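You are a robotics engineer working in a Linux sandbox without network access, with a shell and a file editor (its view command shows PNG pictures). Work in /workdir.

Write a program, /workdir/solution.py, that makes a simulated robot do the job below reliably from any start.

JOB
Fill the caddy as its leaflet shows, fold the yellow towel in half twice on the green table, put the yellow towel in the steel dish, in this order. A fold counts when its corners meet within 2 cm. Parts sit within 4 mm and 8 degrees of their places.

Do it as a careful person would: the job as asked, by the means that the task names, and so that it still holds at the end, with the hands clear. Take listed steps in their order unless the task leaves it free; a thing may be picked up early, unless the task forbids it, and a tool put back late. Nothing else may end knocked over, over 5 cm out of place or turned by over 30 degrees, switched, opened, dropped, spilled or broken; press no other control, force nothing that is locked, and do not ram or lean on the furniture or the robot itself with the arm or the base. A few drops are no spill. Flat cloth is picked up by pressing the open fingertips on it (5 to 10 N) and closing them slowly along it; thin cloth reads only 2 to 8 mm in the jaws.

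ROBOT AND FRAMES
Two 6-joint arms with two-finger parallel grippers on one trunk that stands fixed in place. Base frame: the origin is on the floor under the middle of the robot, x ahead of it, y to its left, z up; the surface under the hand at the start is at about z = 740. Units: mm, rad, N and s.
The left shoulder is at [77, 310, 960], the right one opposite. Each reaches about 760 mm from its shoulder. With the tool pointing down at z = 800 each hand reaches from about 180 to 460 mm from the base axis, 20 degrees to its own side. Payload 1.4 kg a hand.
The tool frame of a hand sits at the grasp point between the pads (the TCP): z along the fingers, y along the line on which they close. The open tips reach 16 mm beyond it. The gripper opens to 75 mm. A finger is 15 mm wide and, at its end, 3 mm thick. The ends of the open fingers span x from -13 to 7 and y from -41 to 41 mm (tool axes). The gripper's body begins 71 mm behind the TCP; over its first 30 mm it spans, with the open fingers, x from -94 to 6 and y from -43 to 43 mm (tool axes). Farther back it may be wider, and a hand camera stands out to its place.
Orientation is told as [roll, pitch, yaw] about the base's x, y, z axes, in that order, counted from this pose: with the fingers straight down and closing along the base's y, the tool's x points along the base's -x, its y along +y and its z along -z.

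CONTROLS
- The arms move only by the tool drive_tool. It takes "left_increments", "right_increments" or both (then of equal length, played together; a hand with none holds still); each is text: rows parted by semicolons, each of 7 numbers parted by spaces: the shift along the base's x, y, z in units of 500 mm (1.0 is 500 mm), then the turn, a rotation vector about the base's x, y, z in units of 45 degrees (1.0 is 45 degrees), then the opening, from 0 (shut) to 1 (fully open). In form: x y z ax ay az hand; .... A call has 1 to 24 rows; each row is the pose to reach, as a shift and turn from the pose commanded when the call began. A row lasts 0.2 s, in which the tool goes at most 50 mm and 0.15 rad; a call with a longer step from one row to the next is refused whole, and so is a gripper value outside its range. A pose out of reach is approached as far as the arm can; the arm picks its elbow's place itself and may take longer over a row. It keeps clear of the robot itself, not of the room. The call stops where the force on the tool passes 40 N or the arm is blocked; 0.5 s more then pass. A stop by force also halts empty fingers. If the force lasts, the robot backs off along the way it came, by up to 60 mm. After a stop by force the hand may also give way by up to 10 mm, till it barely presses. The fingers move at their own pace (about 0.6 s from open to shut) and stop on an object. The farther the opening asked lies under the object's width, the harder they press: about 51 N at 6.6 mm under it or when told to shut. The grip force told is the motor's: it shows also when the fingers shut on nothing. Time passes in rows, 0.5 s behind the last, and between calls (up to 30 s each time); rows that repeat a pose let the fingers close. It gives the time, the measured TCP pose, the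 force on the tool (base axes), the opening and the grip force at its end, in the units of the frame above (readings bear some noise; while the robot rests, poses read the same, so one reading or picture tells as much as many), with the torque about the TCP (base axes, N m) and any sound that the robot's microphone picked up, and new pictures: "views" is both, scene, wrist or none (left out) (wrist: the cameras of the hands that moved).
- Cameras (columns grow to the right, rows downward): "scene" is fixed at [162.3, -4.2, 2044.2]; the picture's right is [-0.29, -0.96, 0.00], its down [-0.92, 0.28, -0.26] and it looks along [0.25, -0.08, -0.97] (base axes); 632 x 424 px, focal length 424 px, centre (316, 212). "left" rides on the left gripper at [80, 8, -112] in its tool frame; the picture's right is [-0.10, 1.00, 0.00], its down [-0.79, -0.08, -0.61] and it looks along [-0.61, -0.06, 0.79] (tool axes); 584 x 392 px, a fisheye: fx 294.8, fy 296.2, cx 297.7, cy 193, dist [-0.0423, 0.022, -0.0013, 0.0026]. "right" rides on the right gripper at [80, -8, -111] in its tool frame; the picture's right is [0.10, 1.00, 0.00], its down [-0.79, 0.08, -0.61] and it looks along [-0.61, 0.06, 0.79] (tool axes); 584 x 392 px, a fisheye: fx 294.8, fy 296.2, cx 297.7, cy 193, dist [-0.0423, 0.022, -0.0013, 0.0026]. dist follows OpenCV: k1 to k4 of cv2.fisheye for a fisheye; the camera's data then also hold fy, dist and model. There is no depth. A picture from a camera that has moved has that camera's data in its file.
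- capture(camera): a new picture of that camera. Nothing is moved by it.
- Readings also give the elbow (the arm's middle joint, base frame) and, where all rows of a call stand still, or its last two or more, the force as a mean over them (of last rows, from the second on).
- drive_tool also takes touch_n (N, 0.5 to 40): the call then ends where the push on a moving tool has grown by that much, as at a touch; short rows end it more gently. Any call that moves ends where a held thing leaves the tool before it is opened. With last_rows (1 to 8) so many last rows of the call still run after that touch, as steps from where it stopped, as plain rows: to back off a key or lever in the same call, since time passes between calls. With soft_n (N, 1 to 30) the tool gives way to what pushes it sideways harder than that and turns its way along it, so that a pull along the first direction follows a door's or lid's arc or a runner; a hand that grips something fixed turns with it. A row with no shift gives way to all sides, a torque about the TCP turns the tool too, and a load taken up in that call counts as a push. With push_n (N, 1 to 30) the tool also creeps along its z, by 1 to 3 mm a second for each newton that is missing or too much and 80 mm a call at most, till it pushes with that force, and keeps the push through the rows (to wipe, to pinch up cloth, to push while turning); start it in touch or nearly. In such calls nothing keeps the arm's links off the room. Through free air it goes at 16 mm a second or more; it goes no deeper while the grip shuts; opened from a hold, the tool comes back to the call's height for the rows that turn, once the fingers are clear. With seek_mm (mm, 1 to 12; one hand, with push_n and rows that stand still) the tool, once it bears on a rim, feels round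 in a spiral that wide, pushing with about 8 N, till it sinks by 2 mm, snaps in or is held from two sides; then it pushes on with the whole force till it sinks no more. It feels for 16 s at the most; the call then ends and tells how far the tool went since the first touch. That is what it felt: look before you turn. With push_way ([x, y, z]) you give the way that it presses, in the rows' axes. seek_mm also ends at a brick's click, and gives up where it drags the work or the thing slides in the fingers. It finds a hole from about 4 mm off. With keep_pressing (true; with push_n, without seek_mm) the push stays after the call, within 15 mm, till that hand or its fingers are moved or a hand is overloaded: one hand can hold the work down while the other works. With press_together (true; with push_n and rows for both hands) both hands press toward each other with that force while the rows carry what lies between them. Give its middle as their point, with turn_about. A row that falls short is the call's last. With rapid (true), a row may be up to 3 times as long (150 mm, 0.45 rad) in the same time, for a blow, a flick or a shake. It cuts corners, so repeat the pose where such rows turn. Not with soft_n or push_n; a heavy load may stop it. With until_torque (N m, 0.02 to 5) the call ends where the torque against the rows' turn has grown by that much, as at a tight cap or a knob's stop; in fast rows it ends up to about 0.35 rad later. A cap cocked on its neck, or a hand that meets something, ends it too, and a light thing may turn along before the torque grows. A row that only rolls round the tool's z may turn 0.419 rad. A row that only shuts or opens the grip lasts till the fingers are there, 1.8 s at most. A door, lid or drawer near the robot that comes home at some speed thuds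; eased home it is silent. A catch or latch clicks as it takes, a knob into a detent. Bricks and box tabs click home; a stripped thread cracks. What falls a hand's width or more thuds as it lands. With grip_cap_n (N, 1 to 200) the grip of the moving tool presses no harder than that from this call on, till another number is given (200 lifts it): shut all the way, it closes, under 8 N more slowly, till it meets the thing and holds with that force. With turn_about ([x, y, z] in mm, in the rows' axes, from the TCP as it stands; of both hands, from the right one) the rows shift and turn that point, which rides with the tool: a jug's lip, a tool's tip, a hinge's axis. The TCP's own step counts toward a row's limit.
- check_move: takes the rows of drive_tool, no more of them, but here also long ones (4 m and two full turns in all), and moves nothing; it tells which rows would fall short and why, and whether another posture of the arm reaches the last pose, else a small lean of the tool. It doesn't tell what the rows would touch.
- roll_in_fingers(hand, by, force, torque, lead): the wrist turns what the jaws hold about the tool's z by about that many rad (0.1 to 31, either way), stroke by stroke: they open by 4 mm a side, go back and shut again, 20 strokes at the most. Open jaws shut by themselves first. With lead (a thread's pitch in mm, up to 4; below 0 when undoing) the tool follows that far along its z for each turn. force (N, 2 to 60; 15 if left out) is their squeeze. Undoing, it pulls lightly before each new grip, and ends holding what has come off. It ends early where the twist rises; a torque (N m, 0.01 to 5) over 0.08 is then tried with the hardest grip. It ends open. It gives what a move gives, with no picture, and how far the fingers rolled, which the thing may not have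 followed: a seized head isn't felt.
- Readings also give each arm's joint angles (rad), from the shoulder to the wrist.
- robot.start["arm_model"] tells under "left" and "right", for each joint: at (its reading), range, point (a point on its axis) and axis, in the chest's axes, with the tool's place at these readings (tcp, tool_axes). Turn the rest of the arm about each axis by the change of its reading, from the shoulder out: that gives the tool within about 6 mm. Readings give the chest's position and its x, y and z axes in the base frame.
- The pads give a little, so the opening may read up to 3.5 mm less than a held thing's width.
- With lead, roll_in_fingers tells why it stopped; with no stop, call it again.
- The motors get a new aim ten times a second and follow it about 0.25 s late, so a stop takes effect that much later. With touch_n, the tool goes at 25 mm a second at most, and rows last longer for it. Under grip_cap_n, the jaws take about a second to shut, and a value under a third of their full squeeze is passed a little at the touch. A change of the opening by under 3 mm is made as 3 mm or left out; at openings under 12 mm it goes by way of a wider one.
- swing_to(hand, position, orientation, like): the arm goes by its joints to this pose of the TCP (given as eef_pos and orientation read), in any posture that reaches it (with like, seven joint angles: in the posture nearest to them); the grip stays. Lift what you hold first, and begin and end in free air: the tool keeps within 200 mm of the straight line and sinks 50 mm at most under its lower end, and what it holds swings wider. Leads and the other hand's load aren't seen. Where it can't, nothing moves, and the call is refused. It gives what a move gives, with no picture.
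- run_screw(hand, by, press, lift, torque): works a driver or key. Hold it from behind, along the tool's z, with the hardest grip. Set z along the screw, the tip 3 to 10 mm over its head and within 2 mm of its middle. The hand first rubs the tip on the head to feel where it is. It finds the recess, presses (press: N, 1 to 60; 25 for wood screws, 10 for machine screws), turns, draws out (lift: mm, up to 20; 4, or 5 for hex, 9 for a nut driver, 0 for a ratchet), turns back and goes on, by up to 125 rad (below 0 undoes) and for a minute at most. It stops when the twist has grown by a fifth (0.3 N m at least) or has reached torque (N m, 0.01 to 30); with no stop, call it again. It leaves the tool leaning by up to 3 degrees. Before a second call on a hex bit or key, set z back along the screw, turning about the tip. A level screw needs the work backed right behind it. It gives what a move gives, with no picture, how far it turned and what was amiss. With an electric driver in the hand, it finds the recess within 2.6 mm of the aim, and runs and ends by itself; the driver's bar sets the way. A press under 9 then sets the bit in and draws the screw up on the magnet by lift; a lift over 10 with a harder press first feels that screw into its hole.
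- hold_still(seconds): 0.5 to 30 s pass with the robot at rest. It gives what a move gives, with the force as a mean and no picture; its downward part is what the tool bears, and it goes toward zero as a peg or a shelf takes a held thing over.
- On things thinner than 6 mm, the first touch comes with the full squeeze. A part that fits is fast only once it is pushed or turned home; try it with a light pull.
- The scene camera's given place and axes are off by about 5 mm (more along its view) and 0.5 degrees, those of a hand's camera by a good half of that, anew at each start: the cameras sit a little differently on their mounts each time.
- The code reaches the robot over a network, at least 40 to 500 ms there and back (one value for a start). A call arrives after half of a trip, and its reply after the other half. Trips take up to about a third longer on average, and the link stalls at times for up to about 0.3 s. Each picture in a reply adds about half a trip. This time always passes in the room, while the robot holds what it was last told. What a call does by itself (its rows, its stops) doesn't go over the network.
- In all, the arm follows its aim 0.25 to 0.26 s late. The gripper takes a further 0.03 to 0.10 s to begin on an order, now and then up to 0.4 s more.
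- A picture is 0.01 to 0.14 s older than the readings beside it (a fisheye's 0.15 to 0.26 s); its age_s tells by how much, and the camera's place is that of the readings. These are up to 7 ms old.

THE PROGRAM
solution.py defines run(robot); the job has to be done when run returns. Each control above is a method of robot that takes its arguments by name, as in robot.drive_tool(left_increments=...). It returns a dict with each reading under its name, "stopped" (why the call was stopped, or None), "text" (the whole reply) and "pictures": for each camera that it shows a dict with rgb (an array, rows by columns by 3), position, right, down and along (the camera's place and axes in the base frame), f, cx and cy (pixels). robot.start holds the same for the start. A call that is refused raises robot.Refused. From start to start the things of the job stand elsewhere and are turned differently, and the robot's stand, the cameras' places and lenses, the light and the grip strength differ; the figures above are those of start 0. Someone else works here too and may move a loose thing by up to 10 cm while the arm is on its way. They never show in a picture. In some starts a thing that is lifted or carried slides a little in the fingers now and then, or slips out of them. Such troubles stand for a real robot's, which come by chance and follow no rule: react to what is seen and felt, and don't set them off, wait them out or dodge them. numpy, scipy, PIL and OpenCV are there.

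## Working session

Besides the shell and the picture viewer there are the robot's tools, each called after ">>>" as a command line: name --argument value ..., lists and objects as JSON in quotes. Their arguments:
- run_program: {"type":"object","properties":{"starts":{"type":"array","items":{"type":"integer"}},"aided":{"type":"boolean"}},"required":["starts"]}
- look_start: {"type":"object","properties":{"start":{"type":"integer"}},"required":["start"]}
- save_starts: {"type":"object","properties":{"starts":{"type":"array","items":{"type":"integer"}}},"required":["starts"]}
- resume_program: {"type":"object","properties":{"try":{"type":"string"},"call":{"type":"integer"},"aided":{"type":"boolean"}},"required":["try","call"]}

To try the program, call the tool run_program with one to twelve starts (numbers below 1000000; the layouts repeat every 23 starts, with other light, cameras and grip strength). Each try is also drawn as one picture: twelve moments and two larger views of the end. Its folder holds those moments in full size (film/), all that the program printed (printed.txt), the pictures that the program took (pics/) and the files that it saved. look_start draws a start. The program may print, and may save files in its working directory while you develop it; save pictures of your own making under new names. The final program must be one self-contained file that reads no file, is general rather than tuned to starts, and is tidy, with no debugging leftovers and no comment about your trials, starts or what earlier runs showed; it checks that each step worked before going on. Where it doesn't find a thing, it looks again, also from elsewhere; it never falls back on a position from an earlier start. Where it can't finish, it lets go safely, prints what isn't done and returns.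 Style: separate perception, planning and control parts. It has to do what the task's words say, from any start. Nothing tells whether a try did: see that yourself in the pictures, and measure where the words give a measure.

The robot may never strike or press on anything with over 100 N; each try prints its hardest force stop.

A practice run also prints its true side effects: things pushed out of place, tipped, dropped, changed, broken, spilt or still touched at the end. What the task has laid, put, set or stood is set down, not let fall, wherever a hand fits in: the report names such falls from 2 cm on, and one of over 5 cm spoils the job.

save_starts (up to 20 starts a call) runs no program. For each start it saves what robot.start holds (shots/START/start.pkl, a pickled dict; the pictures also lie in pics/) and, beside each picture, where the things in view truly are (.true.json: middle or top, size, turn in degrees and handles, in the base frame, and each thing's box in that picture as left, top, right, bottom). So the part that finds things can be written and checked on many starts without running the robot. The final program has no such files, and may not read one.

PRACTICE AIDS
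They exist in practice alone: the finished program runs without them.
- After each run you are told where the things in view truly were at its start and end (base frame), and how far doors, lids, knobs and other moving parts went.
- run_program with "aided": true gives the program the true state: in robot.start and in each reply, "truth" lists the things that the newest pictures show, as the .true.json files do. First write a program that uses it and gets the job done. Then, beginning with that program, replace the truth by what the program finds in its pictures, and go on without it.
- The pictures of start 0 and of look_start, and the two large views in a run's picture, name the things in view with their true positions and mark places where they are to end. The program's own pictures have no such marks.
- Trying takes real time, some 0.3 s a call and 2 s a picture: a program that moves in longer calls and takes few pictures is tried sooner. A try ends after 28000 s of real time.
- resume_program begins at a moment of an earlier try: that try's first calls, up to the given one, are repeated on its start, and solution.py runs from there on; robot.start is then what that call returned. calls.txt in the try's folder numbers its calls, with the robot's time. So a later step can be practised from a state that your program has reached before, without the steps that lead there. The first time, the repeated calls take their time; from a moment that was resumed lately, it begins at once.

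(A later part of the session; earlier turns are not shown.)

```bash
cd /workdir; cat src/a_geom.py src/b_calib.py
```

```text
import functools
import itertools
import math

import cv2
import numpy as np
from scipy import ndimage, optimize
from scipy.spatial import distance
from scipy.spatial.transform import Rotation

# ======================================================================================
# Geometry
# ======================================================================================
SIDES = ("left", "right")
UP = np.array([0.0, 0.0, 1.0])
FINGERS_DOWN = np.diag([-1.0, 1.0, -1.0])


def unit(v):
    v = np.asarray(v, float)
    return v / max(np.linalg.norm(v), 1e-12)


def wrap(angle):
    return (angle + math.pi) % (2 * math.pi) - math.pi


def skew(v):
    return np.array([[0.0, -v[2], v[1]], [v[2], 0.0, -v[0]], [-v[1], v[0], 0.0]])


def rot(vector):
    """Rotation matrix of a rotation vector."""
    angle = math.sqrt(vector[0] ** 2 + vector[1] ** 2 + vector[2] ** 2)
    if angle < 1e-12:
        return np.eye(3)
    k = skew(np.asarray(vector, float) / angle)
    return np.eye(3) + math.sin(angle) * k + (1 - math.cos(angle)) * (k @ k)


def rotvec(matrix):
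    return cv2.Rodrigues(np.ascontiguousarray(matrix))[0].ravel()


def rot_z(angle):
    return rot((0.0, 0.0, angle))


def heading(angle):
    return np.array([math.cos(angle), math.sin(angle), 0.0])


def bearing(v):
    return math.atan2(v[1], v[0])


def at_height(point, z):
    return np.array([point[0], point[1], z], float)


def hand_axes(yaw, tilt=0.0, lean=0.0):
    """Tool axes: fingers down, camera looking along `yaw`, tips tilted that way and leant to its left."""
    return rot_z(yaw) @ rot((lean, 0.0, 0.0)) @ rot((0.0, -tilt, 0.0)) @ FINGERS_DOWN


class Pose:
    """A rigid placement: position p (mm) and axes R (as columns)."""

    def __init__(self, p, R):
        self.p = np.array(p, float)
        self.R = np.array(R, float)

    def __matmul__(self, other):
        return Pose(self.p + self.R @ other.p, self.R @ other.R)

    def inverse(self):
        return Pose(-self.R.T @ self.p, self.R.T)

    def to_world(self, points):
        return np.asarray(points, float) @ self.R.T + self.p

    def to_local(self, points):
        return (np.asarray(points, float) - self.p) @ self.R

    def shifted(self, shift):
        return Pose(self.p + np.asarray(shift, float), self.R)

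    def nudged(self, twist):
        """Shifted by twist[:3] and turned about its own origin by twist[3:], both in world axes."""
        return Pose(self.p + twist[:3], rot(twist[3:6]) @ self.R)

    def twist_to(self, other):
        return np.concatenate([other.p - self.p, rotvec(other.R @ self.R.T)])

    def toward(self, other, share):
        return self.nudged(self.twist_to(other) * share)


class Kinematics:
    """Forward and inverse kinematics of one arm, built from the robot's own arm model."""

    MOVING = (0, 1, 3, 4, 5, 6)
    SQUARE = np.array([0.0, 0.0, math.pi / 2, math.pi / 2, math.pi / 2, 0.0])

    def __init__(self, model, chest):
        pick = list(self.MOVING)
        self.limits = np.array(model["range"], float)[pick]
        self.zero = np.array(model["at"], float)[pick]
        self.axes = np.array([unit(a) for a in np.array(model["axis"], float)[pick]])
        self.points = np.array(model["point"], float)[pick] + chest
        self.tool = Pose(np.array(model["tcp"]) + chest,
                         Rotation.from_matrix(np.array(model["tool_axes"]).T).as_matrix())
        self.tool, self.points, self.axes = self.chain(self.SQUARE)
        self.axes = np.round(self.axes)
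        self.tool.R = FINGERS_DOWN.copy()
        self.zero = self.SQUARE
        self.base = self.points[0]
        self.upper = (self.points[2] - self.points[1])[[0, 2]]
        self.fore = (self.points[3] - self.points[2])[[0, 2]]
        self.drop = self.points[3][2] - self.points[4][2]
        self.wrist_in_tool = self.tool.to_local(at_height(self.points[5], self.points[4][2]))

    def chain(self, q):
        """The tool's pose, with a point on each joint's axis and that axis."""
        R, p = np.eye(3), np.zeros(3)
        points, axes = [], []
        for axis, point, turn in zip(self.axes, self.points, np.asarray(q) - self.zero):
            points.append(R @ point + p)
            axes.append(R @ axis)
            step = rot(axis * turn)
            p = p + R @ (point - step @ point)
            R = R @ step
        return Pose(R @ self.tool.p + p, R @ self.tool.R), np.array(points), np.array(axes)

    def forward(self, q):
        return self.chain(q)[0]

    def inverse(self, pose):
        """Elbow-up joint angles and their least margin to any limit (negative: out of reach)."""
        wrist = pose.to_world(self.wrist_in_tool)
        azimuth = bearing(wrist - self.base)
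        R = rot_z(-azimuth) @ pose.R
        z = R[:, 2]
        side = math.asin(min(1.0, max(-1.0, z[1])))
        pitch = math.atan2(-z[0], -z[2])
        rest = (rot((0.0, pitch, 0.0)) @ rot((side, 0.0, 0.0))).T @ R @ FINGERS_DOWN.T
        roll = math.atan2(rest[1, 0], rest[0, 0])
        out = math.hypot(*(wrist - self.base)[:2]) - (self.points[1][0] - self.base[0])
        u = out + self.drop * math.sin(pitch)
        v = wrist[2] - self.points[1][2] + self.drop * math.cos(pitch)
        a, b, c = math.hypot(*self.upper), math.hypot(*self.fore), math.hypot(u, v)
        stretch = (a + b - 6.0 - c) / 60.0
        c = min(max(c, abs(a - b) + 1.0), a + b - 1e-6)
        inner = math.acos((a * a + c * c - b * b) / (2 * a * c))
        bend = math.pi - math.acos((a * a + b * b - c * c) / (2 * a * b))
        shoulder = math.atan2(u, v) - inner - math.atan2(*self.upper)
        elbow = bend - (math.atan2(*self.fore) - math.atan2(*self.upper))
        q = self.SQUARE + np.array([azimuth * self.axes[0][2], shoulder, elbow, pitch - shoulder - elbow,
                                    side * self.axes[4][0], roll * self.axes[5][2]])
        return q, min(stretch, float(np.min(q - self.limits[:, 0])), float(np.min(self.limits[:, 1] - q)))

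    def margin(self, pose):
        return self.inverse(pose)[1]

    def azimuth(self, point):
        return bearing(np.asarray(point)[:2] - self.base[:2])


class Camera:
    """A pinhole or fisheye camera; the axes of its pose are the picture's right, down and along."""

    def __init__(self, picture, pose=None):
        self.picture = picture
        axes = np.array([picture["right"], picture["down"], picture["along"]], float).T
        self.pose = pose or Pose(picture["position"], Rotation.from_matrix(axes).as_matrix())
        self.focal = np.array([picture["f"], picture.get("fy", picture["f"])], float)
        self.centre = np.array([picture["cx"], picture["cy"]], float)
        self.dist = np.array(picture["dist"], float) if picture.get("model") == "fisheye" else None
        self.height, self.width = picture["rgb"].shape[:2]

    def at(self, pose):
        return Camera(self.picture, pose)

    def _bend(self, theta):
        t2, k = theta * theta, self.dist
        return theta * (1 + t2 * (k[0] + t2 * (k[1] + t2 * (k[2] + t2 * k[3]))))

    def project_local(self, local):
        if self.dist is None:
            return local[..., :2] / np.maximum(local[..., 2:], 1e-6) * self.focal + self.centre
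        across = np.maximum(np.hypot(local[..., 0], local[..., 1]), 1e-9)
        scale = self._bend(np.minimum(np.arctan2(across, local[..., 2]), 1.6)) / across
        return local[..., :2] * scale[..., None] * self.focal + self.centre

    def project(self, points):
        return self.project_local(self.pose.to_local(points))

    def local_rays(self, pixels):
        flat = (np.asarray(pixels, float) - self.centre) / self.focal
        size = np.maximum(np.linalg.norm(flat, axis=-1), 1e-9)
        if self.dist is None:
            theta = np.arctan(size)
        else:
            table = np.linspace(0.0, 1.6, 800)
            theta = np.interp(size, self._bend(table), table)
        return np.concatenate([flat * (np.sin(theta) / size)[..., None], np.cos(theta)[..., None]], axis=-1)

    def rays(self, pixels):
        return self.local_rays(pixels) @ self.pose.R.T

    def on_plane(self, pixels, z):
        rays = self.rays(pixels)
        reach = (z - self.pose.p[2]) / np.minimum(rays[..., 2], -1e-3)
        return self.pose.p + rays * reach[..., None]


def note(*a):  # build: drop
    import dev; dev.note(*a)  # build: drop
from a_geom import *  # build: drop

# ======================================================================================
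# Perception: pictures and edges
# ======================================================================================
TABLE_Z = 740.0
TABLE_HALF = np.array([360.0, 600.0])
TABLE_RGB = np.array([103.0, 130.0, 112.0])
LENS_RADIUS = 305.0

# A finger in its tool frame: thickness along the edge that faces the camera, and the far edge.
FINGER_Z = np.array([14.0, 8.0, 0.0, -8.0, -16.0, -24.0, -32.0, -40.0, -48.0, -56.0, -68.0])
FINGER_THICK = np.array([1.8, 2.8, 4.1, 5.2, 7.0, 10.2, 13.3, 16.4, 19.5, 23.0, 25.0])
FINGER_FAR_Z = np.array([16.0, 10.0, 0.0, -10.0, -20.0, -30.0, -42.0, -56.0, -68.0])
FINGER_FAR_X = np.array([-6.0, -10.8, -19.0, -25.2, -31.6, -37.7, -60.0, -98.0, -100.0])
FINGER_TIP = 16.0


def finger_thickness(z):
    return np.interp(-np.asarray(z, float), -FINGER_Z, FINGER_THICK)


def finger_far_edge(z):
    return np.interp(-np.asarray(z, float), -FINGER_FAR_Z, FINGER_FAR_X)


def sample(image, pixels):
    """Bilinear samples of a float image; NaN outside it."""
    shape = pixels.shape[:-1]
    flat = np.asarray(pixels, np.float32).reshape(-1, 2)
    count = len(flat)
    grid = np.zeros((count // 1024 + 1, 1024, 2), np.float32)
    grid.reshape(-1, 2)[:count] = flat
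    values = cv2.remap(image, grid, None, cv2.INTER_LINEAR, borderValue=(np.nan,) * 4)
    return values.reshape((-1,) + image.shape[2:])[:count].reshape(shape + image.shape[2:])


def greenness(rgb):
    return rgb[..., 1] - 0.5 * (rgb[..., 0] + rgb[..., 2])


def is_table(rgb):
    r, g, b = rgb[..., 0], rgb[..., 1], rgb[..., 2]
    return (g > 1.09 * r) & (g > 1.02 * b) & (g < 1.55 * r) & (g < 1.42 * b) & (g > 45)


def is_wood(rgb):
    r, g, b = rgb[..., 0], rgb[..., 1], rgb[..., 2]
    return (r > 1.17 * g) & (r > 1.35 * b) & (r > 95)


def balanced(rgb):
    """The picture with exposure and colour cast evened out against the green table."""
    rgb = rgb.astype(np.float32)
    soft = cv2.blur(rgb, (5, 5))[::3, ::3]
    r, g, b = soft[..., 0], soft[..., 1], soft[..., 2]
    table = (g > 1.1 * r) & (g > 0.95 * b) & (g < 1.6 * r) & (g > 30)
    if table.sum() < 150:
        return rgb
    return rgb * (TABLE_RGB / np.median(soft[table], axis=0)).astype(np.float32)


class Curve:
    """Points along an outline, with its direction and the way out of the thing at each."""

    def __init__(self, points, along, outward):
        self.points = np.asarray(points, float)
        self.along = np.broadcast_to(np.asarray(along, float), self.points.shape)
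        self.outward = np.broadcast_to(np.asarray(outward, float), self.points.shape)

    @staticmethod
    def join(curves):
        return Curve(*(np.vstack([getattr(c, name) for c in curves]) for name in ("points", "along", "outward")))

    @staticmethod
    def line(start, end, outward, spacing):
        count = max(2, int(np.linalg.norm(np.subtract(end, start)) / spacing))
        return Curve(np.linspace(start, end, count), unit(np.subtract(end, start)), outward)

    @staticmethod
    def circle(centre, radius, count, sign=1.0):
        angles = np.linspace(0, 2 * math.pi, count, endpoint=False)
        spokes = np.stack([np.cos(angles), np.sin(angles), 0 * angles], axis=1)
        return Curve(np.asarray(centre) + radius * spokes, np.cross(UP, spokes), sign * spokes)

    def placed(self, pose):
        return Curve(pose.to_world(self.points), self.along @ pose.R.T, self.outward @ pose.R.T)

    def in_picture(self, camera):
        """Pixels of the points, and the picture's unit normals that lead out of the thing."""
        pixels = camera.project(self.points)
        along = camera.project(self.points + 0.3 * self.along) - pixels
        normals = np.stack([along[:, 1], -along[:, 0]], axis=1)
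        normals /= np.linalg.norm(normals, axis=1, keepdims=True) + 1e-9
        side = np.sum((camera.project(self.points + 0.3 * self.outward) - pixels) * normals, axis=1)
        return pixels, normals * np.where(side < 0, -1.0, 1.0)[:, None]


def profiles(image, pixels, normals, offsets):
    """The image across an outline, smoothed a little along it."""
    along = np.stack([-normals[:, 1], normals[:, 0]], axis=1)
    line = pixels[:, None] + normals[:, None] * offsets[:, None]
    return sum(sample(image, line + along[:, None] * k) for k in (-1, 0, 1)) / 3


def peak_offsets(strength, offsets, least, choice=None):
    """Sub-pixel place of the highest peak in each row, and whether it is a sound one."""
    known = np.isfinite(strength)
    strength = np.where(known, strength, 0.0)
    rows = np.arange(len(strength))
    best = np.clip((strength if choice is None else np.nan_to_num(choice)).argmax(axis=1), 2, len(offsets) - 3)
    best += np.stack([strength[rows, best + k] for k in (-1, 0, 1)]).argmax(axis=0) - 1
    before, top, after = (strength[rows, best + k] for k in (-1, 0, 1))
    sound = (top > least) & (top >= before) & (top >= after) & known[rows, best - 1] & known[rows, best + 1]
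    shift = 0.5 * (before - after) / np.minimum(before - 2 * top + after, -1e-6)
    return offsets[best] + np.clip(shift, -1, 1) * (offsets[1] - offsets[0]), sound


def falling_edges(image, pixels, normals, reach, least, inside_over=None):
    """Where the image falls most steeply on the way out across an outline."""
    offsets = np.arange(-reach - 2.0, reach + 2.01, 0.5)
    values = profiles(image, pixels, normals, offsets)
    fall = values[:, :-4] - values[:, 4:]
    choice = None if inside_over is None else fall * np.exp(-np.maximum(inside_over - values[:, :-4], 0) / 30)
    shift, sound = peak_offsets(fall, offsets[2:-2], least, choice)
    return pixels + normals * shift[:, None], sound & (np.isfinite(fall).mean(axis=1) > 0.7)


def robust_fit(residuals, start, information, steps, spread, dilution=1.0, rounds=3):
    """Gauss-Newton with Cauchy weights and a zero-mean prior; gives the state and its covariance."""
    state = np.array(start, float)
    base = residuals(state)
    slopes = np.stack([(residuals(state + step) - base) / step.sum() for step in np.diag(steps)], axis=1)
    origin, errors = state.copy(), base
    for _ in range(rounds):
        weights = 1.0 / (1.0 + (errors / spread) ** 2) ** 1.5 / (spread * dilution) ** 2
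        total = slopes.T @ (slopes * weights[:, None]) + information
        state = state - np.linalg.solve(total, slopes.T @ (weights * errors) + information @ state)
        errors = base + slopes @ (state - origin)
    return state, np.linalg.inv(total), errors


def finger_outline(width):
    """Both fingers' outlines as the hand's own camera sees them, in the tool frame."""
< truncated lines 363-429 >
... state, np.diag(spread ** -2), spread / 100, max(0.3, reach / 4), 2.0)[0]
    return nominal.nudged(state)


# ======================================================================================
# Perception: the caddy and the table, and the arms' errors measured against them
# ======================================================================================
CADDY_HALF = np.array([110.0, 56.0])
CADDY_TOP = TABLE_Z + 24.0
CADDY_HOLES = {"bowl": (-66.0, -12.0, 24.25), "brush": (-4.0, 20.0, 16.25), "flask": (44.0, 18.0, 18.75),
               "wax": (-4.0, -30.0, 11.75), "oil": (41.0, -34.0, 12.25), "talc": (87.0, -16.0, 14.55)}


class Grid:
    """A level raster over the table: rows run along the frame's x, columns along its y."""

    def __init__(self, low, high, cell, frame=None):
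        self.low, self.cell = np.array(low, float), float(cell)
        self.frame = frame or Pose(np.zeros(3), np.eye(3))
        self.shape = tuple(int(n) + 1 for n in (np.array(high, float) - self.low) / cell)

    def points(self, z):
        cells = np.stack(np.indices(self.shape), axis=-1)
        return self.place(cells, z)

    def place(self, cells, z):
        flat = self.low + np.asarray(cells, float) * self.cell
        points = self.frame.to_world(np.concatenate([flat, np.zeros(flat.shape[:-1] + (1,))], axis=-1))
        points[..., 2] = z
        return points

    def cells(self, points):
        return (self.frame.to_local(points)[..., :2] - self.low) / self.cell

    def lookup(self, values, points, outside=0.0):
        cells = np.moveaxis(self.cells(points), -1, 0)
        return ndimage.map_coordinates(np.asarray(values, np.float32), cells, order=1, cval=outside)


def caddy_outline(empty):
    curves = [Curve.circle((x, y, 0.0), r, 32, -1.0) for name, (x, y, r) in CADDY_HOLES.items() if name in empty]
    hx, hy = CADDY_HALF
    for sign in (1.0, -1.0):
        curves.append(Curve.line((5 - hx, sign * hy, 0), (hx - 5, sign * hy, 0), (0, sign, 0), 4.5))
        curves.append(Curve.line((sign * hx, 5 - hy, 0), (sign * hx, hy - 5, 0), (sign, 0, 0), 4.5))
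    return Curve.join(curves)


def caddy_pose(state):
    return Pose((state[0], state[1], CADDY_TOP), rot_z(state[2]))


def search_caddy(view, grid, yaws, empty):
    """Best match of the caddy's top within the grid: its score (0 to 1) and (x, y, yaw)."""
    rgb = view.colours(grid.points(CADDY_TOP))
    layers = [np.where(np.isfinite(rgb[..., 0]), np.where(is_wood(rgb), 1.0, -1.0), 0.0).astype(np.float32),
              is_table(rgb).astype(np.float32)]
    half = int(140 / grid.cell)
    offsets = np.stack(np.indices((2 * half + 1,) * 2), axis=-1) * grid.cell - half * grid.cell
    best = (-1.0, None)
    for yaw in yaws:
        local = offsets @ rot_z(yaw)[:2, :2]
        beyond = np.max(np.abs(local) - CADDY_HALF, axis=-1)
        top = np.where(beyond < 0, 0.35, 0.0)
        for name, (x, y, radius) in CADDY_HOLES.items():
            gap = np.hypot(local[..., 0] - x, local[..., 1] - y) - radius
            top[(gap < 5) & (beyond < 0)] = 1.0 if name in empty else 0.0
            top[gap < 0] = -1.0 if name in empty else 0.0
        ring = np.where((beyond > 0) & (beyond < 14), 0.8, 0.0)
        score = sum(cv2.filter2D(layer, -1, kernel.astype(np.float32), borderType=cv2.BORDER_CONSTANT)
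                    for layer, kernel in zip(layers, (top - 0.5 * ring, ring - np.maximum(top, 0))))
        score /= np.abs(top).sum() + 1.5 * ring.sum()
        cell = np.unravel_index(score.argmax(), score.shape)
        if score[cell] > best[0]:
            best = (float(score[cell]), np.array([*grid.place(cell, 0.0)[:2], yaw]))
    return best


def table_pose(state):
    return Pose((state[0], state[1], TABLE_Z), rot_z(state[2]))


def table_outline(state):
    hx, hy = TABLE_HALF
    curves = []
    for sign in (1.0, -1.0):
        curves.append(Curve.line((25 - hx, sign * hy, 0), (hx - 25, sign * hy, 0), (0, sign, 0), 11.0))
        curves.append(Curve.line((sign * hx, 25 - hy, 0), (sign * hx, hy - 25, 0), (sign, 0, 0), 11.0))
    return Curve.join(curves).placed(table_pose(state))


def search_table(views):
    """A first guess at the table's (x, y, yaw): where its top covers the green that the views show."""
    best = (-np.inf, None)
    for yaw in np.radians(np.arange(-20.0, 20.1, 2.0)):
        grid = Grid((-100, -1200), (1300, 1000), 10.0, Pose(np.zeros(3), rot_z(yaw)))
        points = grid.points(TABLE_Z)
        evidence = np.zeros(grid.shape, np.float32)
        for view in views:
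            rgb = view.colours(points)
            sight = view.camera.pose.p - points
            steep = np.clip(sight[..., 2] / np.linalg.norm(sight, axis=-1) - 0.25, 0.0, 1.0)
            evidence += np.where(is_table(rgb), 1.0, -0.25) * np.isfinite(rgb[..., 0]) * steep
        size = tuple(int(n) | 1 for n in 2 * TABLE_HALF[::-1] / grid.cell)
        score = cv2.boxFilter(evidence, -1, size, normalize=False, borderType=cv2.BORDER_CONSTANT)
        cell = np.unravel_index(score.argmax(), score.shape)
        if score[cell] > best[0]:
            best = (score[cell], np.array([*grid.place(cell, 0.0)[:2], yaw]))
    return best[1]


class ArmErrors:
    """How a hand's true pose differs from its readings: joint zeros, sag, the base's and the hand's seat."""

    SPREAD = np.array([0.015, 0.015, 0.015, 0.025, 0.03, 0.025] + [0.002, 0.004, 0.008, 0.015]
                      + [5.0, 3.0, 3.0, 0.005, 0.012] + [1.5, 1.5, 1.5, 0.005, 0.005, 0.015])
    TYPICAL = np.array([0.0, 0.008, 0.008, -0.025, 0.0, 0.0] + [0.0] * 4 + [-4.0, 0, 0, 0, -0.02] + [0.0] * 6)
    SIZE = len(SPREAD)
    PLAY = math.radians(0.1)

    def __init__(self, kinematics):
        self.kinematics = kinematics

    def loads(self, q):
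        """Rough gravity torques (N m) on the four joints that sag."""
        tool, points, axes = self.kinematics.chain(q)
        masses = ((1, (points[1] + points[2]) / 2, 1.0), (2, (points[2] + points[3]) / 2, 0.9),
                  (3, points[3], 0.4), (4, (points[3] + points[5]) / 2, 0.4), (5, tool.to_world((-35, 0, -100)), 0.7))
        return np.array([sum(-0.0098 * mass * ((centre - points[j])[1] * axes[j][0] - (centre - points[j])[0] * axes[j][1])
                             for link, centre, mass in masses if link >= j) for j in range(1, 5)]), tool

    def true_tool(self, read, q, state):
        loads, nominal = self.loads(q)
        bent = q + state[:6]
        bent[1:5] += state[6:10] * loads
        base = Pose(self.kinematics.base, np.eye(3))
        seat = base.nudged(np.array([*state[10:15], 0.0])) @ base.inverse()
        return seat @ self.kinematics.forward(bent) @ nominal.inverse() @ read @ Pose(state[15:18], rot(state[18:21]))

    def slopes(self, q, point):
        """Twist of the hand about `point` for each unit of the state."""
        tool, points, axes = self.kinematics.chain(q)
        joints = np.vstack([np.cross(axes, point - points).T, axes.T])
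        eye, none = np.eye(3), np.zeros((3, 3))
        base_turn = np.vstack([np.cross(eye, point - self.kinematics.base).T, eye])[:, :2]
        hand_turn = np.vstack([np.cross(tool.R.T, point - tool.p).T, tool.R])
        return np.hstack([joints, joints[:, 1:5] * self.loads(q)[0], np.vstack([eye, none]), base_turn,
                          np.vstack([tool.R, none]), hand_turn])


class Calibration:
    """A Kalman filter over both arms' errors and the poses of the table and the caddy."""

    TABLE = slice(2 * ArmErrors.SIZE, 2 * ArmErrors.SIZE + 3)
    CADDY = slice(2 * ArmErrors.SIZE + 3, 2 * ArmErrors.SIZE + 6)
    STEPS = np.array([0.01] * 3 + [1e-4] * 3 + [0.01, 0.01, 1e-4] * 2)

    def __init__(self, kinematics):
        self.errors = {side: ArmErrors(kinematics[side]) for side in SIDES}
        self.slices = {side: slice(k * ArmErrors.SIZE, (k + 1) * ArmErrors.SIZE) for k, side in enumerate(SIDES)}
        self.state = np.concatenate([ArmErrors.TYPICAL, ArmErrors.TYPICAL, np.zeros(6)])
        self.covariance = np.diag(np.concatenate([ArmErrors.SPREAD, ArmErrors.SPREAD, np.ones(6)]) ** 2)
        self.mounts = {}
        self.has_table = self.has_caddy = False

    @property
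    def caddy(self):
        return caddy_pose(self.state[self.CADDY])

    @property
    def table(self):
        return table_pose(self.state[self.TABLE])

    def inside_table(self, points):
        """How far inside the table's edges the points lie."""
        return np.min(TABLE_HALF - np.abs(self.table.to_local(points)[..., :2]), axis=-1)

    def _restart(self, part, values, spread):
        self.state[part] = values
        self.covariance[part, :] = self.covariance[:, part] = 0.0
        self.covariance[part, part] = np.diag(np.square(spread))

    def set_table(self, values):
        self._restart(self.TABLE, values, (30.0, 30.0, 0.05))
        self.has_table = True

    def set_caddy(self, values):
        self._restart(self.CADDY, values, (25.0, 25.0, 0.1))
        self.has_caddy = True

    def loosen_caddy(self, shift):
        self.covariance[self.CADDY, self.CADDY] += np.diag(np.square((shift, shift, shift / 100)))

    def true_tool(self, side, read, q):
        return self.errors[side].true_tool(read, q, self.state[self.slices[side]])

    def reading_for(self, side, wanted):
        """The pose that the arm must read for its hand truly to be at `wanted`."""
        read = wanted
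        for _ in range(2):
            true = self.true_tool(side, read, self.errors[side].kinematics.inverse(read)[0])
            read = wanted @ true.inverse() @ read
        return read

    def place(self, view):
        """Give the view the pose that the arm's model predicts."""
        view.tool = self.true_tool(view.side, view.tool_read, view.q)
        view.camera = view.camera.at(view.tool @ self.mounts[view.side])
        view.slack = Pose(np.zeros(3), np.eye(3))

    def _prior(self, view):
        slopes = self.errors[view.side].slopes(view.q, view.camera.pose.p)
        link = np.zeros((12, len(self.state)))
        link[:6, self.slices[view.side]] = slopes
        link[6:, self.TABLE.start:] = np.eye(6)
        prior = link @ self.covariance @ link.T
        prior[:6, :6] += slopes[:, :6] @ slopes[:, :6].T * ArmErrors.PLAY ** 2 + np.diag([0.1] * 3 + [1e-7] * 3)
        return link, prior

    def _scene(self, view, local, outline):
        camera = view.camera.at(view.camera.pose.nudged(local[:6]))
        caddy = outline.placed(caddy_pose(self.state[self.CADDY] + local[9:]))
        return camera, Curve.join([caddy, table_outline(self.state[self.TABLE] + local[6:9])])

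    def _match(self, view, prior, guess, outline, hidden, with_caddy):
        """Fit the outlines to the picture: the local state, its covariance, and the caddy's seen and matched points."""
        count = len(outline.points)
        red, green = np.ascontiguousarray(view.rgb[..., 0]), greenness(view.rgb)
        local, covariance, information = guess, prior, np.linalg.inv(prior)
        seen = matched = 0
        for caddy_reach, table_reach, spread in ((7, 0, 2.0), (4, 30, 1.5), (3, 14, 1.0), (2, 5, 0.5), (2, 2, 0.3)):
            camera, curve = self._scene(view, local, outline)
            pixels, normals = curve.in_picture(camera)
            sight = curve.points - camera.pose.p
            length = np.linalg.norm(sight, axis=1)
            usable = np.isfinite(sample(red, pixels)) & ~hidden(camera.pose.p, curve.points)
            usable &= (-sight[:, 2] > 0.25 * length) & (length < 750)
            usable[:count] &= with_caddy
            usable[count:] &= (np.sum(sight * curve.outward, axis=1)[count:] > 3.0) & self.has_table & (table_reach > 0)
            on_caddy = falling_edges(red, pixels[:count], normals[:count], caddy_reach, 14.0)
            on_table = falling_edges(green, pixels[count:], normals[count:], max(table_reach, 2), 8.0)
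            edges, sound = (np.concatenate(pair) for pair in zip(on_caddy, on_table))
            sound[count:] &= is_table(sample(view.rgb, edges[count:] - 3 * normals[count:]))
            sound[count:] &= sample(green, edges[count:] + 3 * normals[count:]) < 7
            sound &= usable
            if sound.sum() < 8:
                continue
            widths = np.where(np.arange(len(sound)) < count, spread, 1.5 * spread + table_reach / 6)[sound]

            def residuals(state):
                camera, curve = self._scene(view, state, outline)
                return np.sum((camera.project(curve.points[sound]) - edges[sound]) * normals[sound], axis=1)

            local, covariance, errors = robust_fit(residuals, local, information, self.STEPS, widths, 2.5, 4)
            seen, matched = usable[:count].sum(), np.sum(np.abs(errors[:sound[:count].sum()]) < 0.7)
        return local, covariance, seen, matched

    def absorb(self, view, empty, hidden):
        """Refine the view's pose and learn from it. Tells whether the caddy was seen (None: not in view)."""
        self.place(view)
        outline = caddy_outline(empty)
        guess, found = np.zeros(12), None
        link, prior = self._prior(view)
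        points = self.caddy.to_world(outline.points)
        in_view = np.isfinite(view.colours(points)[:, 0]) & ~hidden(view.camera.pose.p, points)
        sight = self.caddy.p - view.camera.pose.p
        if self.has_caddy and in_view.sum() >= 50 and -sight[2] > 0.3 * np.linalg.norm(sight):
            shift = np.hstack([np.eye(3), -skew(sight)])[:2] @ np.eye(12)[:6] - np.eye(12)[9:11]
            doubt = math.sqrt(np.trace(shift @ prior @ shift.T))
            if doubt > 2.5:
                reach = min(3.5 * doubt, 60.0) + 140
                grid = Grid(self.caddy.p[:2] - reach, self.caddy.p[:2] + reach, 2.0)
                turns = np.linspace(-1, 1, 7) * 2 * math.sqrt(prior[5, 5] + prior[11, 11])
                place = search_caddy(view, grid, self.state[self.CADDY][2] + turns, empty)[1]
                shift = np.vstack([shift, np.eye(12)[5] - np.eye(12)[11]])
                miss = self.state[self.CADDY] - place
                guess = prior @ shift.T @ np.linalg.solve(shift @ prior @ shift.T + np.diag((1.0, 1.0, 4e-4)), miss)
            local, covariance, seen, matched = self._match(view, prior, guess, outline, hidden, True)
            found = matched >= max(30, 0.5 * seen) and local @ np.linalg.solve(prior, local) < 60
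        if not found:
            local, covariance, _, _ = self._match(view, prior, np.zeros(12), outline, hidden, False)
            if local @ np.linalg.solve(prior, local) > 40:
                return found
        refined = view.camera.pose.nudged(local[:6])
        gain = self.covariance @ link.T @ np.linalg.inv(prior)
        self.state += gain @ local
        self.covariance -= gain @ (prior - covariance) @ gain.T
        self.place(view)
        view.slack = view.camera.pose @ refined.inverse()
        view.camera = view.camera.at(refined)
        view.tool = refined @ self.mounts[view.side].inverse()
        return found
```

```bash
cd /workdir; sed -n 140,215p src/b_calib.py
```

```text
    return state, np.linalg.inv(total), errors


def finger_outline(width):
    """Both fingers' outlines as the hand's own camera sees them, in the tool frame."""
    curves = []
    for sign in (1.0, -1.0):
        z = np.arange(13.0, -47.0, -1.5)
        slope = finger_thickness(z - 0.5) - finger_thickness(z + 0.5)
        points = np.stack([7.0 + (16.0 - z) / 40, sign * (width / 2 + finger_thickness(z)), z], axis=1)
        curves.append(Curve(points, np.stack([0 * z, sign * slope, 0 * z - 1], axis=1), (0, sign, 0)))
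        curves.append(Curve([(7.0, sign * (width / 2 + t), 13.5) for t in (0.9, 1.2, 1.5)], (0, 1, 0), UP))
        if width > 30:
            z = np.arange(9.0, -29.0, -1.5)
            points = np.stack([finger_far_edge(z), 0 * z + sign * width / 2, z], axis=1)
            curves.append(Curve(points, (-0.7, 0, -1), (0, -sign, 0)))
    return Curve.join(curves)


def hand_shadow(camera, width):
    """Pixels that the hand itself covers, or that lie outside the lens; `camera` is in the tool frame."""
    mask = np.zeros((camera.height, camera.width), np.uint8)
    solids = [[(x, y, z) for x in (-94, -40, 7) for y in np.linspace(-50, 50, 7) for z in (-70, -90, -140)],
              [(x, y, z) for x in (-40, 7) for y in np.linspace(-48, 48, 7) for z in (-56, -70)]]
    for sign in (1.0, -1.0):
        for levels in ((16.0, 8.0, 0.0, -10.0), (-10.0, -25.0, -42.0, -56.0, -68.0)):
            solids.append([(x, sign * (width / 2 + t), z) for z in levels
                           for x, t in ((7.5, 0.0), (7.5, finger_thickness(z)), (finger_far_edge(z), 0.0))])
    for solid in solids:
        pixels = np.round(camera.project(np.array(solid, float))).astype(np.int32)
        cv2.fillConvexPoly(mask, cv2.convexHull(pixels), 1)
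    rows, columns = np.ogrid[:camera.height, :camera.width]
    outside = np.hypot(columns - camera.centre[0], rows - camera.centre[1]) > LENS_RADIUS
    return (cv2.dilate(mask, np.ones((5, 5), np.uint8)) > 0) | outside


class View:
    """A hand camera's picture (NaN where the hand hides the scene) and where it was taken from."""

    def __init__(self, side, picture, tool_read, q, width):
        self.side, self.tool_read, self.q, self.width = side, tool_read, q, width
        self.camera = Camera(picture)
        self.whole = balanced(picture["rgb"])
        self.rgb = self.whole
        self.tool = tool_read
        self.slack = Pose(np.zeros(3), np.eye(3))

    def mask_hand(self, mount):
        self.rgb = self.whole.copy()
        self.rgb[hand_shadow(self.camera.at(mount), self.width)] = np.nan

    def colours(self, points):
        return sample(self.rgb, self.camera.project(points))


def measure_mount(views, nominal):
    """The camera's true place on the hand, from the fingers' outlines in its pictures."""
    spread = np.array([3.0, 3.0, 3.0, 0.004, 0.004, 0.004])
    state = np.zeros(6)
    for reach in (14.0, 8.0, 4.0, 2.5, 2.0):
        found = []
        for view in views:
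            outline = finger_outline(view.width)
            pixels, normals = outline.in_picture(view.camera.at(nominal.nudged(state)))
            edges, sound = falling_edges(-view.whole[..., 1], pixels, normals, reach, 15.0, inside_over=-75.0)
            found.append((outline.points[sound], edges[sound], normals[sound]))
        points, edges, normals = (np.vstack(part) for part in zip(*found))

        def residuals(twist):
            return np.sum((views[0].camera.at(nominal.nudged(twist)).project(points) - edges) * normals, axis=1)

        state = robust_fit(residuals, state, np.diag(spread ** -2), spread / 100, max(0.3, reach / 4), 2.0)[0]
    return nominal.nudged(state)


# ======================================================================================
```

```bash
cd /workdir; cat src/c_things.py
```

```text
from b_calib import *  # build: drop

# ======================================================================================
# Perception: solid things on the table
# ======================================================================================
# Each colour as mean and spread of log(red/green), log(blue/green) and log(green).
COLOURS = {
    "table": ((-0.21, -0.14, 4.92), (0.05, 0.04, 0.2)),
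    "mirror": ((-0.2, -0.18, 4.5), (0.1, 0.08, 0.3)),
    "steel": ((0.0, -0.03, 5.0), (0.06, 0.07, 0.35)),
    "inside": ((0.02, -0.06, 4.6), (0.06, 0.06, 0.3)),
    "white": ((-0.02, 0.01, 5.3), (0.06, 0.06, 0.25)),
    "mint": ((-0.08, -0.08, 5.1), (0.05, 0.05, 0.25)),
    "cream": ((0.05, -0.16, 5.0), (0.06, 0.07, 0.28)),
    "paper": ((0.05, -0.08, 5.15), (0.06, 0.06, 0.25)),
    "pink": ((0.23, 0.0, 5.2), (0.06, 0.06, 0.35)),
    "teal": ((-0.68, -0.08, 4.3), (0.22, 0.07, 0.25)),
    "blue": ((-0.27, 0.52, 4.05), (0.14, 0.24, 0.3)),
    "yellow": ((0.16, -0.62, 5.15), (0.06, 0.15, 0.25)),
    "green": ((-0.55, -0.32, 4.65), (0.14, 0.1, 0.25)),
    "amber": ((0.48, -0.42, 4.3), (0.18, 0.2, 0.27)),
    "brown": ((0.37, -0.38, 4.5), (0.09, 0.12, 0.33)),
    "tan": ((0.17, -0.3, 4.82), (0.06, 0.07, 0.25)),
    "black": ((-0.07, -0.02, 3.95), (0.1, 0.1, 0.35)),
}
COLOUR_NAMES = list(COLOURS)
COLOUR_MEANS, COLOUR_SPREADS = np.array(list(COLOURS.values())).transpose(1, 0, 2)
TABLE_COLOUR, MIRROR_COLOUR, NOTHING = 0, 1, -1


def tones(rgb):
    logs = np.log(rgb + 10.0)
    return np.stack([logs[..., 0] - logs[..., 1], logs[..., 2] - logs[..., 1], logs[..., 1]], axis=-1)


def likeness(rgb, colour):
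    """How well pixels suit a colour (an index, or an array of them): from 0 to 1."""
    return (1.0 + np.sum(((tones(rgb) - COLOUR_MEANS[colour]) / COLOUR_SPREADS[colour]) ** 2, axis=-1) / 8.0) ** -3


def line_of_sight(eye, points):
    """Unit rays from the eye to the points, and their lengths."""
    rays = np.asarray(points, float) - eye
    lengths = np.linalg.norm(rays, axis=-1)
    return rays / lengths[..., None], lengths


class Thing:
    """Something that takes up room: it tells its distance from points, and which points it hides from an eye."""

    def gap(self, balls):
        return np.min(self.distance(balls[:, :3]) - balls[:, 3])


class Block(Thing):
    """A convex solid, given by the normals of its faces and their distances from the pose's origin."""

    def __init__(self, pose, normals, distances):
        self.pose, self.normals, self.distances = pose, np.array(normals, float), np.array(distances, float)

    @staticmethod
    def box(pose, half):
        return Block(pose, np.vstack([np.eye(3), -np.eye(3)]), np.tile(half, 2))

    def distance(self, points):
        return np.max(self.pose.to_local(points) @ self.normals.T - self.distances, axis=-1)

    def hides(self, eye, points, slack=2.0):
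        start = self.normals @ self.pose.to_local(eye) - self.distances - slack
        rise = self.pose.to_local(points) @ self.normals.T - self.distances - slack - start
        share = -start / np.where(np.abs(rise) < 1e-9, 1e-9, rise)
        enter, leave = np.where(rise < 0, share, 0.0).max(axis=-1), np.where(rise < 0, 1.0, share).min(axis=-1)
        return enter < np.minimum(leave, 0.97)


class Shape:
    """A round body, outlined by (radius, height, colour of the stretch that ends there) from its foot up."""

    def __init__(self, *outline):
        self.corners = np.array([corner[:2] for corner in outline], float)
        self.colours = np.array([COLOUR_NAMES.index(corner[2]) for corner in outline[1:]] + [NOTHING])
        self.radius, self.height = self.corners.max(axis=0)
        self.outside = self.corners[:int(np.argmax(self.corners[:, 1])) + 1]

    def balls(self):
        """Small balls (x, y, z, radius) all over the outside."""
        levels = np.unique(np.round([*np.arange(0.0, self.height, 12.0), *self.outside[:, 1]]))
        rings = [Curve.circle((0.0, 0.0, z), self.radius_at(z + 0.3) - 1.0, int(self.radius / 2) + 4).points for z in levels]
        return np.column_stack([np.vstack(rings), np.full(sum(map(len, rings)), 1.5)])

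    def radius_at(self, z):
        return np.interp(z, self.outside[:, 1], self.outside[:, 0])

    def cast(self, eye, rays):
        """How far unit rays from the eye (own frame) go till they meet the body, and the colours that they meet."""
        (r0, z0), (dr, dz) = self.corners[:-1].T, np.diff(self.corners, axis=0).T
        dz = np.where(np.abs(dz) < 0.01, 0.01, dz)
        radius, growth = r0 + dr / dz * (eye[2] - z0), dr / dz * rays[..., 2:]
        a = np.sum(rays[..., :2] ** 2, axis=-1, keepdims=True) - growth ** 2
        b = (rays[..., :2] @ eye[:2])[..., None] - radius * growth
        square = b * b - a * (eye[:2] @ eye[:2] - radius ** 2)
        depths = np.full(square.shape, np.inf)
        for sign in (1.0, -1.0):
            depth = (sign * np.sqrt(np.maximum(square, 0.0)) - b) / np.where(np.abs(a) < 1e-12, 1e-12, a)
            share = (eye[2] + depth * rays[..., 2:] - z0) / dz
            depths = np.where((square > 0) & (share >= 0) & (share <= 1) & (depth > 0), np.minimum(depth, depths), depths)
        depth = depths.min(axis=-1)
        return depth, self.colours[np.where(np.isfinite(depth), depths.argmin(axis=-1), -1)]

    def curves(self, eye):
        """The rims, and the lines along which the sides turn away from the eye (own frame)."""
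        curves = [Curve.circle((0.0, 0.0, z), r, int(2.5 * r) + 8) for r, z in self.corners if r > 0]
        for (r0, z0), (r1, z1) in zip(self.outside[:-1], self.outside[1:]):
            cosine = (r0 + (r1 - r0) * (eye[2] - z0) / max(z1 - z0, 1e-6)) / math.hypot(eye[0], eye[1])
            for sign in (1.0, -1.0) if abs(cosine) < 1 and z1 - z0 > 2.5 else ():
                spoke = heading(bearing(eye) + sign * math.acos(cosine))
                ends = r0 * spoke + z0 * UP, r1 * spoke + z1 * UP
                curves.append(Curve.line(0.9 * ends[0] + 0.1 * ends[1], 0.1 * ends[0] + 0.9 * ends[1], spoke, 2.5))
        return Curve.join(curves)

    @functools.lru_cache(maxsize=None)
    def spots(self, elevation):
        """Points that a far eye toward +x sees at this elevation, on the body and just beside it, with their colours."""
        back, up = rot((0.0, -elevation, 0.0))[:, [0, 2]].T
        span = 2 * self.radius * math.sin(elevation) + self.height * math.cos(elevation)
        step = math.sqrt(2 * self.radius * span / 55)
        plane = np.mgrid[-14:15, -14:15].transpose(1, 2, 0) * step @ np.array([(0.0, 1.0, 0.0), up])
        eye = self.height / 2 * UP + 350.0 * back
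        rays = line_of_sight(eye, plane + self.height / 2 * UP)[0]
        depth, colours = self.cast(eye, rays)
        gap, nearest = ndimage.distance_transform_edt(colours == NOTHING, return_indices=True)
        beside = (gap > 1.1) & (gap < 2.1) & (np.indices(gap.shape).sum(axis=0) % 2 == 0)
        points = eye + rays * depth[tuple(nearest)][..., None]
        return points[gap == 0], colours[gap == 0], points[beside], colours[tuple(nearest)][beside]


SHAPES = {
    "bowl": Shape((0, 0), (23.5, 0, "mirror"), (23.5, 20, "mirror"), (28.5, 25, "mirror"), (28.7, 40.5, "mirror"),
                  (27.5, 42, "white"), (25.5, 41.5, "white"), (25.5, 27, "inside"), (20.5, 22, "inside"),
                  (20.5, 3, "inside"), (0, 3, "inside")),
    "soap": Shape((0, 0), (17, 0, "pink"), (18.5, 2, "pink"), (18.5, 24, "pink"), (17, 26, "pink"), (0, 26, "pink")),
    "lid": Shape((0, 0), (24.7, 0, "mirror"), (24.7, 5, "mirror"), (29.5, 5.5, "mirror"), (29.5, 6.5, "white"),
                 (6.5, 11, "white"), (6.5, 24.5, "brown"), (5, 26, "brown"), (0, 26, "brown")),
    "wax": Shape((0, 0), (10, 0, "teal"), (11, 1.5, "teal"), (11, 33, "teal"), (10.2, 33, "teal"), (10.2, 52, "white"),
                 (7, 56, "white"), (0, 56, "white")),
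    "oil": Shape((0, 0), (10.3, 0, "blue"), (11.5, 1.5, "blue"), (11.5, 17, "blue"), (11.5, 38, "cream"),
                 (11.5, 45, "blue"), (7.5, 49, "blue"), (8.8, 49.5, "yellow"), (8.8, 63, "yellow"), (7.8, 64, "yellow"),
                 (0, 64, "yellow")),
    "talc": Shape((0, 0), (12.6, 0, "mirror"), (13.8, 1.5, "mirror"), (13.8, 19, "steel"), (13.8, 57, "mint"),
                  (13.8, 65, "steel"), (14, 65.1, "green"), (14, 73, "green"), (11, 75, "green"), (0, 75, "green")),
    "flask": Shape((0, 0), (16.5, 0, "amber"), (18, 2, "amber"), (18, 19, "amber"), (18, 51, "cream"), (18, 62, "amber"),
                   (8, 73, "amber"), (8, 76, "amber"), (10.5, 76.5, "black"), (10.5, 89, "black"), (9.5, 90, "black"),
                   (0, 90, "black")),
    "brush": Shape((0, 0), (14, 0, "black"), (15.5, 2, "black"), (15.5, 22, "black"), (12.5, 32, "black"),
                   (14, 40, "black"), (11.5, 46, "black"), (10.5, 46.1, "black"), (17, 80, "tan"), (11, 88, "tan"),
                   (0, 91, "tan")),
}


class Solid(Thing):
    """A round body at its place."""

    def __init__(self, shape, pose):
        self.shape, self.pose = shape, pose

    @staticmethod
    def standing(shape, point, z=TABLE_Z):
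        return Solid(shape, Pose(at_height(point, z), np.eye(3)))

    def distance(self, points):
        local = self.pose.to_local(points)
        spot = np.stack([np.hypot(local[..., 0], local[..., 1]), local[..., 2]], axis=-1)
        offsets, sides = spot[..., None, :] - self.shape.corners[:-1], np.diff(self.shape.corners, axis=0)
        share = np.clip(np.sum(offsets * sides, axis=-1) / (np.sum(sides ** 2, axis=-1) + 1e-9), 0.0, 1.0)
        gap = np.linalg.norm(offsets - share[..., None] * sides, axis=-1).min(axis=-1)
        level = offsets[..., 1] / np.where(sides[:, 1] == 0, 1e-9, sides[:, 1])
        walls_beyond = np.sum((level >= 0) & (level < 1) & (offsets[..., 0] < level * sides[:, 0]), axis=-1)
        return np.where(walls_beyond % 2, -gap, gap)

    def gap(self, balls):
        local = self.pose.to_local(balls[:, :3])
        rough = np.maximum(np.hypot(local[:, 0], local[:, 1]) - self.shape.radius, local[:, 2] - self.shape.height)
        rough -= balls[:, 3]
        return rough.min() if rough.min() > 30.0 else min(30.0, super().gap(balls[rough <= 30.0]))

    def hides(self, eye, points, slack=2.0):
        eye = self.pose.to_local(eye)
        rays, lengths = line_of_sight(eye, self.pose.to_local(points))
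        middle = self.shape.height / 2 * UP - eye
        near = np.linalg.norm(np.cross(rays, middle), axis=-1) < math.hypot(self.shape.height / 2, self.shape.radius) + slack
        hidden = np.zeros(lengths.shape, bool)
        for shift in np.array([(1, 0, 0.7), (-1, 0, 0.7), (0, 1, -0.7), (0, -1, -0.7)]) * slack if near.any() else ():
            hidden[near] |= self.shape.cast(eye + shift, rays[near])[0] < lengths[near] - slack - 1.0
        return hidden


def hidden_by(things):
    """A test of which points these things hide from an eye."""
    def hidden(eye, points):
        return np.any([np.zeros(np.shape(points)[:-1], bool)] + [thing.hides(eye, points) for thing in things], axis=0)
    return hidden


def part_evidence(view, shape, feet):
    """For each place of the foot: how well the view agrees with the part (-1 to 1), and the weight of that."""
    sight, lengths = line_of_sight(view.camera.pose.p, feet + shape.height / 2 * UP)
    levels = np.round(np.arcsin(-sight[:, 2]) / 0.2).astype(int)
    agreement, weight = np.zeros(len(feet)), np.zeros(len(feet))
    for level in np.unique(levels[(levels >= 2) & (lengths < 650)]):
        chosen = (levels == level) & (lengths < 650)
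        back = -sight[chosen] * (1, 1, 0) / (np.hypot(sight[chosen, 0], sight[chosen, 1])[:, None] + 1e-9)
        axes = np.stack([back, np.cross(UP, back), np.broadcast_to(UP, back.shape)], axis=1)
        on, on_colours, beside, beside_colours = shape.spots(min(level * 0.2, 1.5))
        on, on_colours = on[on_colours != MIRROR_COLOUR], on_colours[on_colours != MIRROR_COLOUR]
        inner, outer = (view.colours(feet[chosen, None] + points @ axes) for points in (on, beside))
        shares = np.bincount(on_colours)[on_colours] ** -0.5
        shares /= shares.sum()
        fits = np.sqrt(likeness(inner, on_colours)) * (1.0 - likeness(inner, TABLE_COLOUR))
        spills = np.sqrt(likeness(outer, beside_colours)) * (1.0 - np.sqrt(likeness(outer, TABLE_COLOUR)))
        seen = np.isfinite(fits) @ shares
        agreement[chosen] = np.nan_to_num(fits) @ shares / (seen + 1e-6) - 0.7 * np.nan_to_num(spills).mean(axis=1)
        weight[chosen] = seen ** 2 * (300.0 / np.maximum(lengths[chosen], 250.0)) ** 2
    return agreement, weight


def search_part(views, shape, feet):
    """The likeliest of these places for the part's foot: how well the views agree with it, and the place."""
    def scores(places):
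        agreement, weight = np.array([part_evidence(view, shape, places) for view in views]).transpose(1, 0, 2)
        return np.sum(agreement * weight, axis=0) / (weight.sum(axis=0) + 0.15)

    best = feet[np.argsort(-scores(feet))[:8]]
    fine = (best[:, None] + [(x, y, 0.0) for x in (-2.0, 0.0, 2.0) for y in (-2.0, 0.0, 2.0)]).reshape(-1, 3)
    values = scores(fine)
    return float(values.max()), fine[values.argmax()]


def part_edges(view, solid, reach, hidden):
    """Points on the part's visible outlines, where the picture has their edges, the normals, and how many were sought."""
    camera, eye = view.camera, solid.pose.to_local(view.camera.pose.p)
    curve = solid.shape.curves(eye)
    placed = curve.placed(solid.pose)
    pixels, normals = placed.in_picture(camera)
    rays = camera.rays(pixels + normals * np.array([-1.5, -0.2, 0.2, 1.5])[:, None, None]) @ solid.pose.R
    depths, colours = solid.shape.cast(eye, rays)
    sought = (colours[1] != colours[2]) & (colours[0] == colours[1]) & (colours[2] == colours[3])
    sought &= depths[1:3].min(axis=0) > np.linalg.norm(curve.points - eye, axis=1) - 5.0
    sought &= (colours.max(axis=0) > MIRROR_COLOUR) & np.isfinite(sample(view.rgb, pixels)[:, 0])
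    sought &= ~hidden(camera.pose.p, placed.points)
    pixels, normals, colours = pixels[sought], normals[sought], colours[:, sought]
    offsets = np.arange(-reach - 2.0, reach + 2.01, 0.5)
    values = profiles(view.rgb, pixels, normals, offsets)
    strength = np.linalg.norm(values[:, 2:-6] - values[:, 6:-2], axis=-1)
    choice = np.sqrt(strength)
    for colour, other_colour, part in ((colours[0], colours[3], values[:, :-8]), (colours[3], colours[0], values[:, 8:])):
        choice *= np.where(colour[:, None] == NOTHING, 1.0 - 0.8 * likeness(part, other_colour[:, None]),
                           0.03 + np.sqrt(likeness(part, colour[:, None])))
    shift, sound = peak_offsets(strength, offsets[4:-4], 14.0, choice)
    sound &= np.nan_to_num(choice).max(axis=1, initial=0.0) > 0.6
    return curve.points[sought][sound], (pixels + normals * shift[:, None])[sound], normals[sound], len(sound)


def fit_part(views, solid, spread, hidden, reaches=(8.0, 4.0, 2.5, 2.0)):
    """Fit the part's pose, known to within `spread` (a covariance of its twist), to the views.

    Gives the part at its new place, and the share of its visible outlines that the pictures bear out.
    """
    state, information, share = np.zeros(6), np.linalg.inv(spread), 0.0
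    for reach in reaches:
        trial = Solid(solid.shape, solid.pose.nudged(state))
        found = [part_edges(view, trial, reach, hidden) for view in views]
        if sum(len(edges[0]) for edges in found) < 8:
            return solid, 0.0

        def residuals(twist):
            pose = solid.pose.nudged(twist)
            return np.concatenate([np.sum((view.camera.project(pose.to_world(points)) - edges) * normals, axis=1)
                                   for view, (points, edges, normals, _) in zip(views, found)])

        steps = np.array([0.01] * 3 + [1e-4] * 3)
        state, _, errors = robust_fit(residuals, state, information, steps, max(0.5, reach / 4), 2.0, 4)
        share = np.sum(np.abs(errors) < 1.0) / max(20, sum(edges[3] for edges in found))
    return Solid(solid.shape, solid.pose.nudged(state)), share


def on_level(shift, rise=0.05, tip=1e-4):
    """The covariance of a twist that mostly shifts a thing along the table."""
    return np.diag(np.square([shift, shift, rise, tip, tip, 1e-4]))


DISH_HALF = np.array([142.5, 107.5, 15.0])
LEAFLET_HALF = np.array([96.5, 210.0])
LEAFLET_HEIGHT = 266.0


def top_view(views, points, colour):
    """How well the points suit a colour, as a mean over the views that see them, the steeper ones foremost."""
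    total, weights = np.zeros(points.shape[:-1]), np.zeros(points.shape[:-1])
    for view in views:
        suits = np.sqrt(likeness(view.colours(points), COLOUR_NAMES.index(colour)))
        weight = np.isfinite(suits) * np.clip(-line_of_sight(view.camera.pose.p, points)[0][..., 2] - 0.3, 0, 1) ** 2
        total, weights = total + np.nan_to_num(suits) * weight, weights + weight
    return total / (weights + 0.01)


def search_slab(layer, grid, yaws, half, ring):
    """The best match (score from -1 to 1, level pose) of a rectangle that is positive in the layer.

    `ring` tells for points in the rectangle's frame whether the layer is to be negative there.
    """
    cells = int((math.hypot(*half) + 30.0) / grid.cell)
    offsets = (np.stack(np.indices((2 * cells + 1,) * 2), axis=-1) - cells) * grid.cell
    best = (-np.inf, None)
    for yaw in yaws:
        local = offsets @ rot_z(yaw)[:2, :2]
        beyond = np.max(np.abs(local) - half, axis=-1)
        inside, outside = beyond < 0, (beyond > 0) & (beyond < 20.0) & ring(local)
        kernel = 0.5 * (inside / inside.sum() - outside / outside.sum())
        score = cv2.filter2D(layer.astype(np.float32), -1, kernel.astype(np.float32), borderType=cv2.BORDER_CONSTANT)
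        cell = np.unravel_index(score.argmax(), score.shape)
        if score[cell] > best[0]:
            best = (float(score[cell]), Pose(grid.place(cell, TABLE_Z), grid.frame.R @ rot_z(yaw)))
    return best


def table_grid(calibration, cell):
    return Grid(-TABLE_HALF, TABLE_HALF, cell, calibration.table)


def search_dish(views, calibration):
    """The steel dish as a block, or None."""
    grid = table_grid(calibration, 4.0)
    points = grid.points(TABLE_Z + 2 * DISH_HALF[2])
    layer = top_view(views, points, "steel") - top_view(views, points, "table")
    score, pose = search_slab(layer, grid, np.radians(np.arange(-90.0, 90.0, 2.0)), DISH_HALF[:2], lambda local: True)
    return Block.box(pose.shifted(DISH_HALF[2] * UP), DISH_HALF) if score > 0.3 else None


def search_leaflet(views, calibration):
    """The leaflet, which stands like a tent, as a block found by the foot of its front; or None."""
    grid = table_grid(calibration, 3.0)
    points = grid.points(TABLE_Z)
    layer = top_view(views, points, "paper") - top_view(views, points, "table")
    score, foot = search_slab(layer, grid, np.radians(np.arange(-50.0, 50.1, 2.0)), (7.0, LEAFLET_HALF[1]),
                              lambda local: local[..., 0] < 7.0)
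    pose = foot @ Pose((LEAFLET_HALF[0] - 12.0, 0.0, 0.0), np.eye(3))
    slope = unit((LEAFLET_HEIGHT, 0.0, LEAFLET_HALF[0]))
    faces = [slope, slope * (-1, 1, 1), (0, 1, 0), (0, -1, 0), UP]
    distances = [LEAFLET_HALF[0] * slope[0]] * 2 + [LEAFLET_HALF[1]] * 2 + [LEAFLET_HEIGHT]
    return Block(pose, faces, distances) if score > 0.25 else None
```

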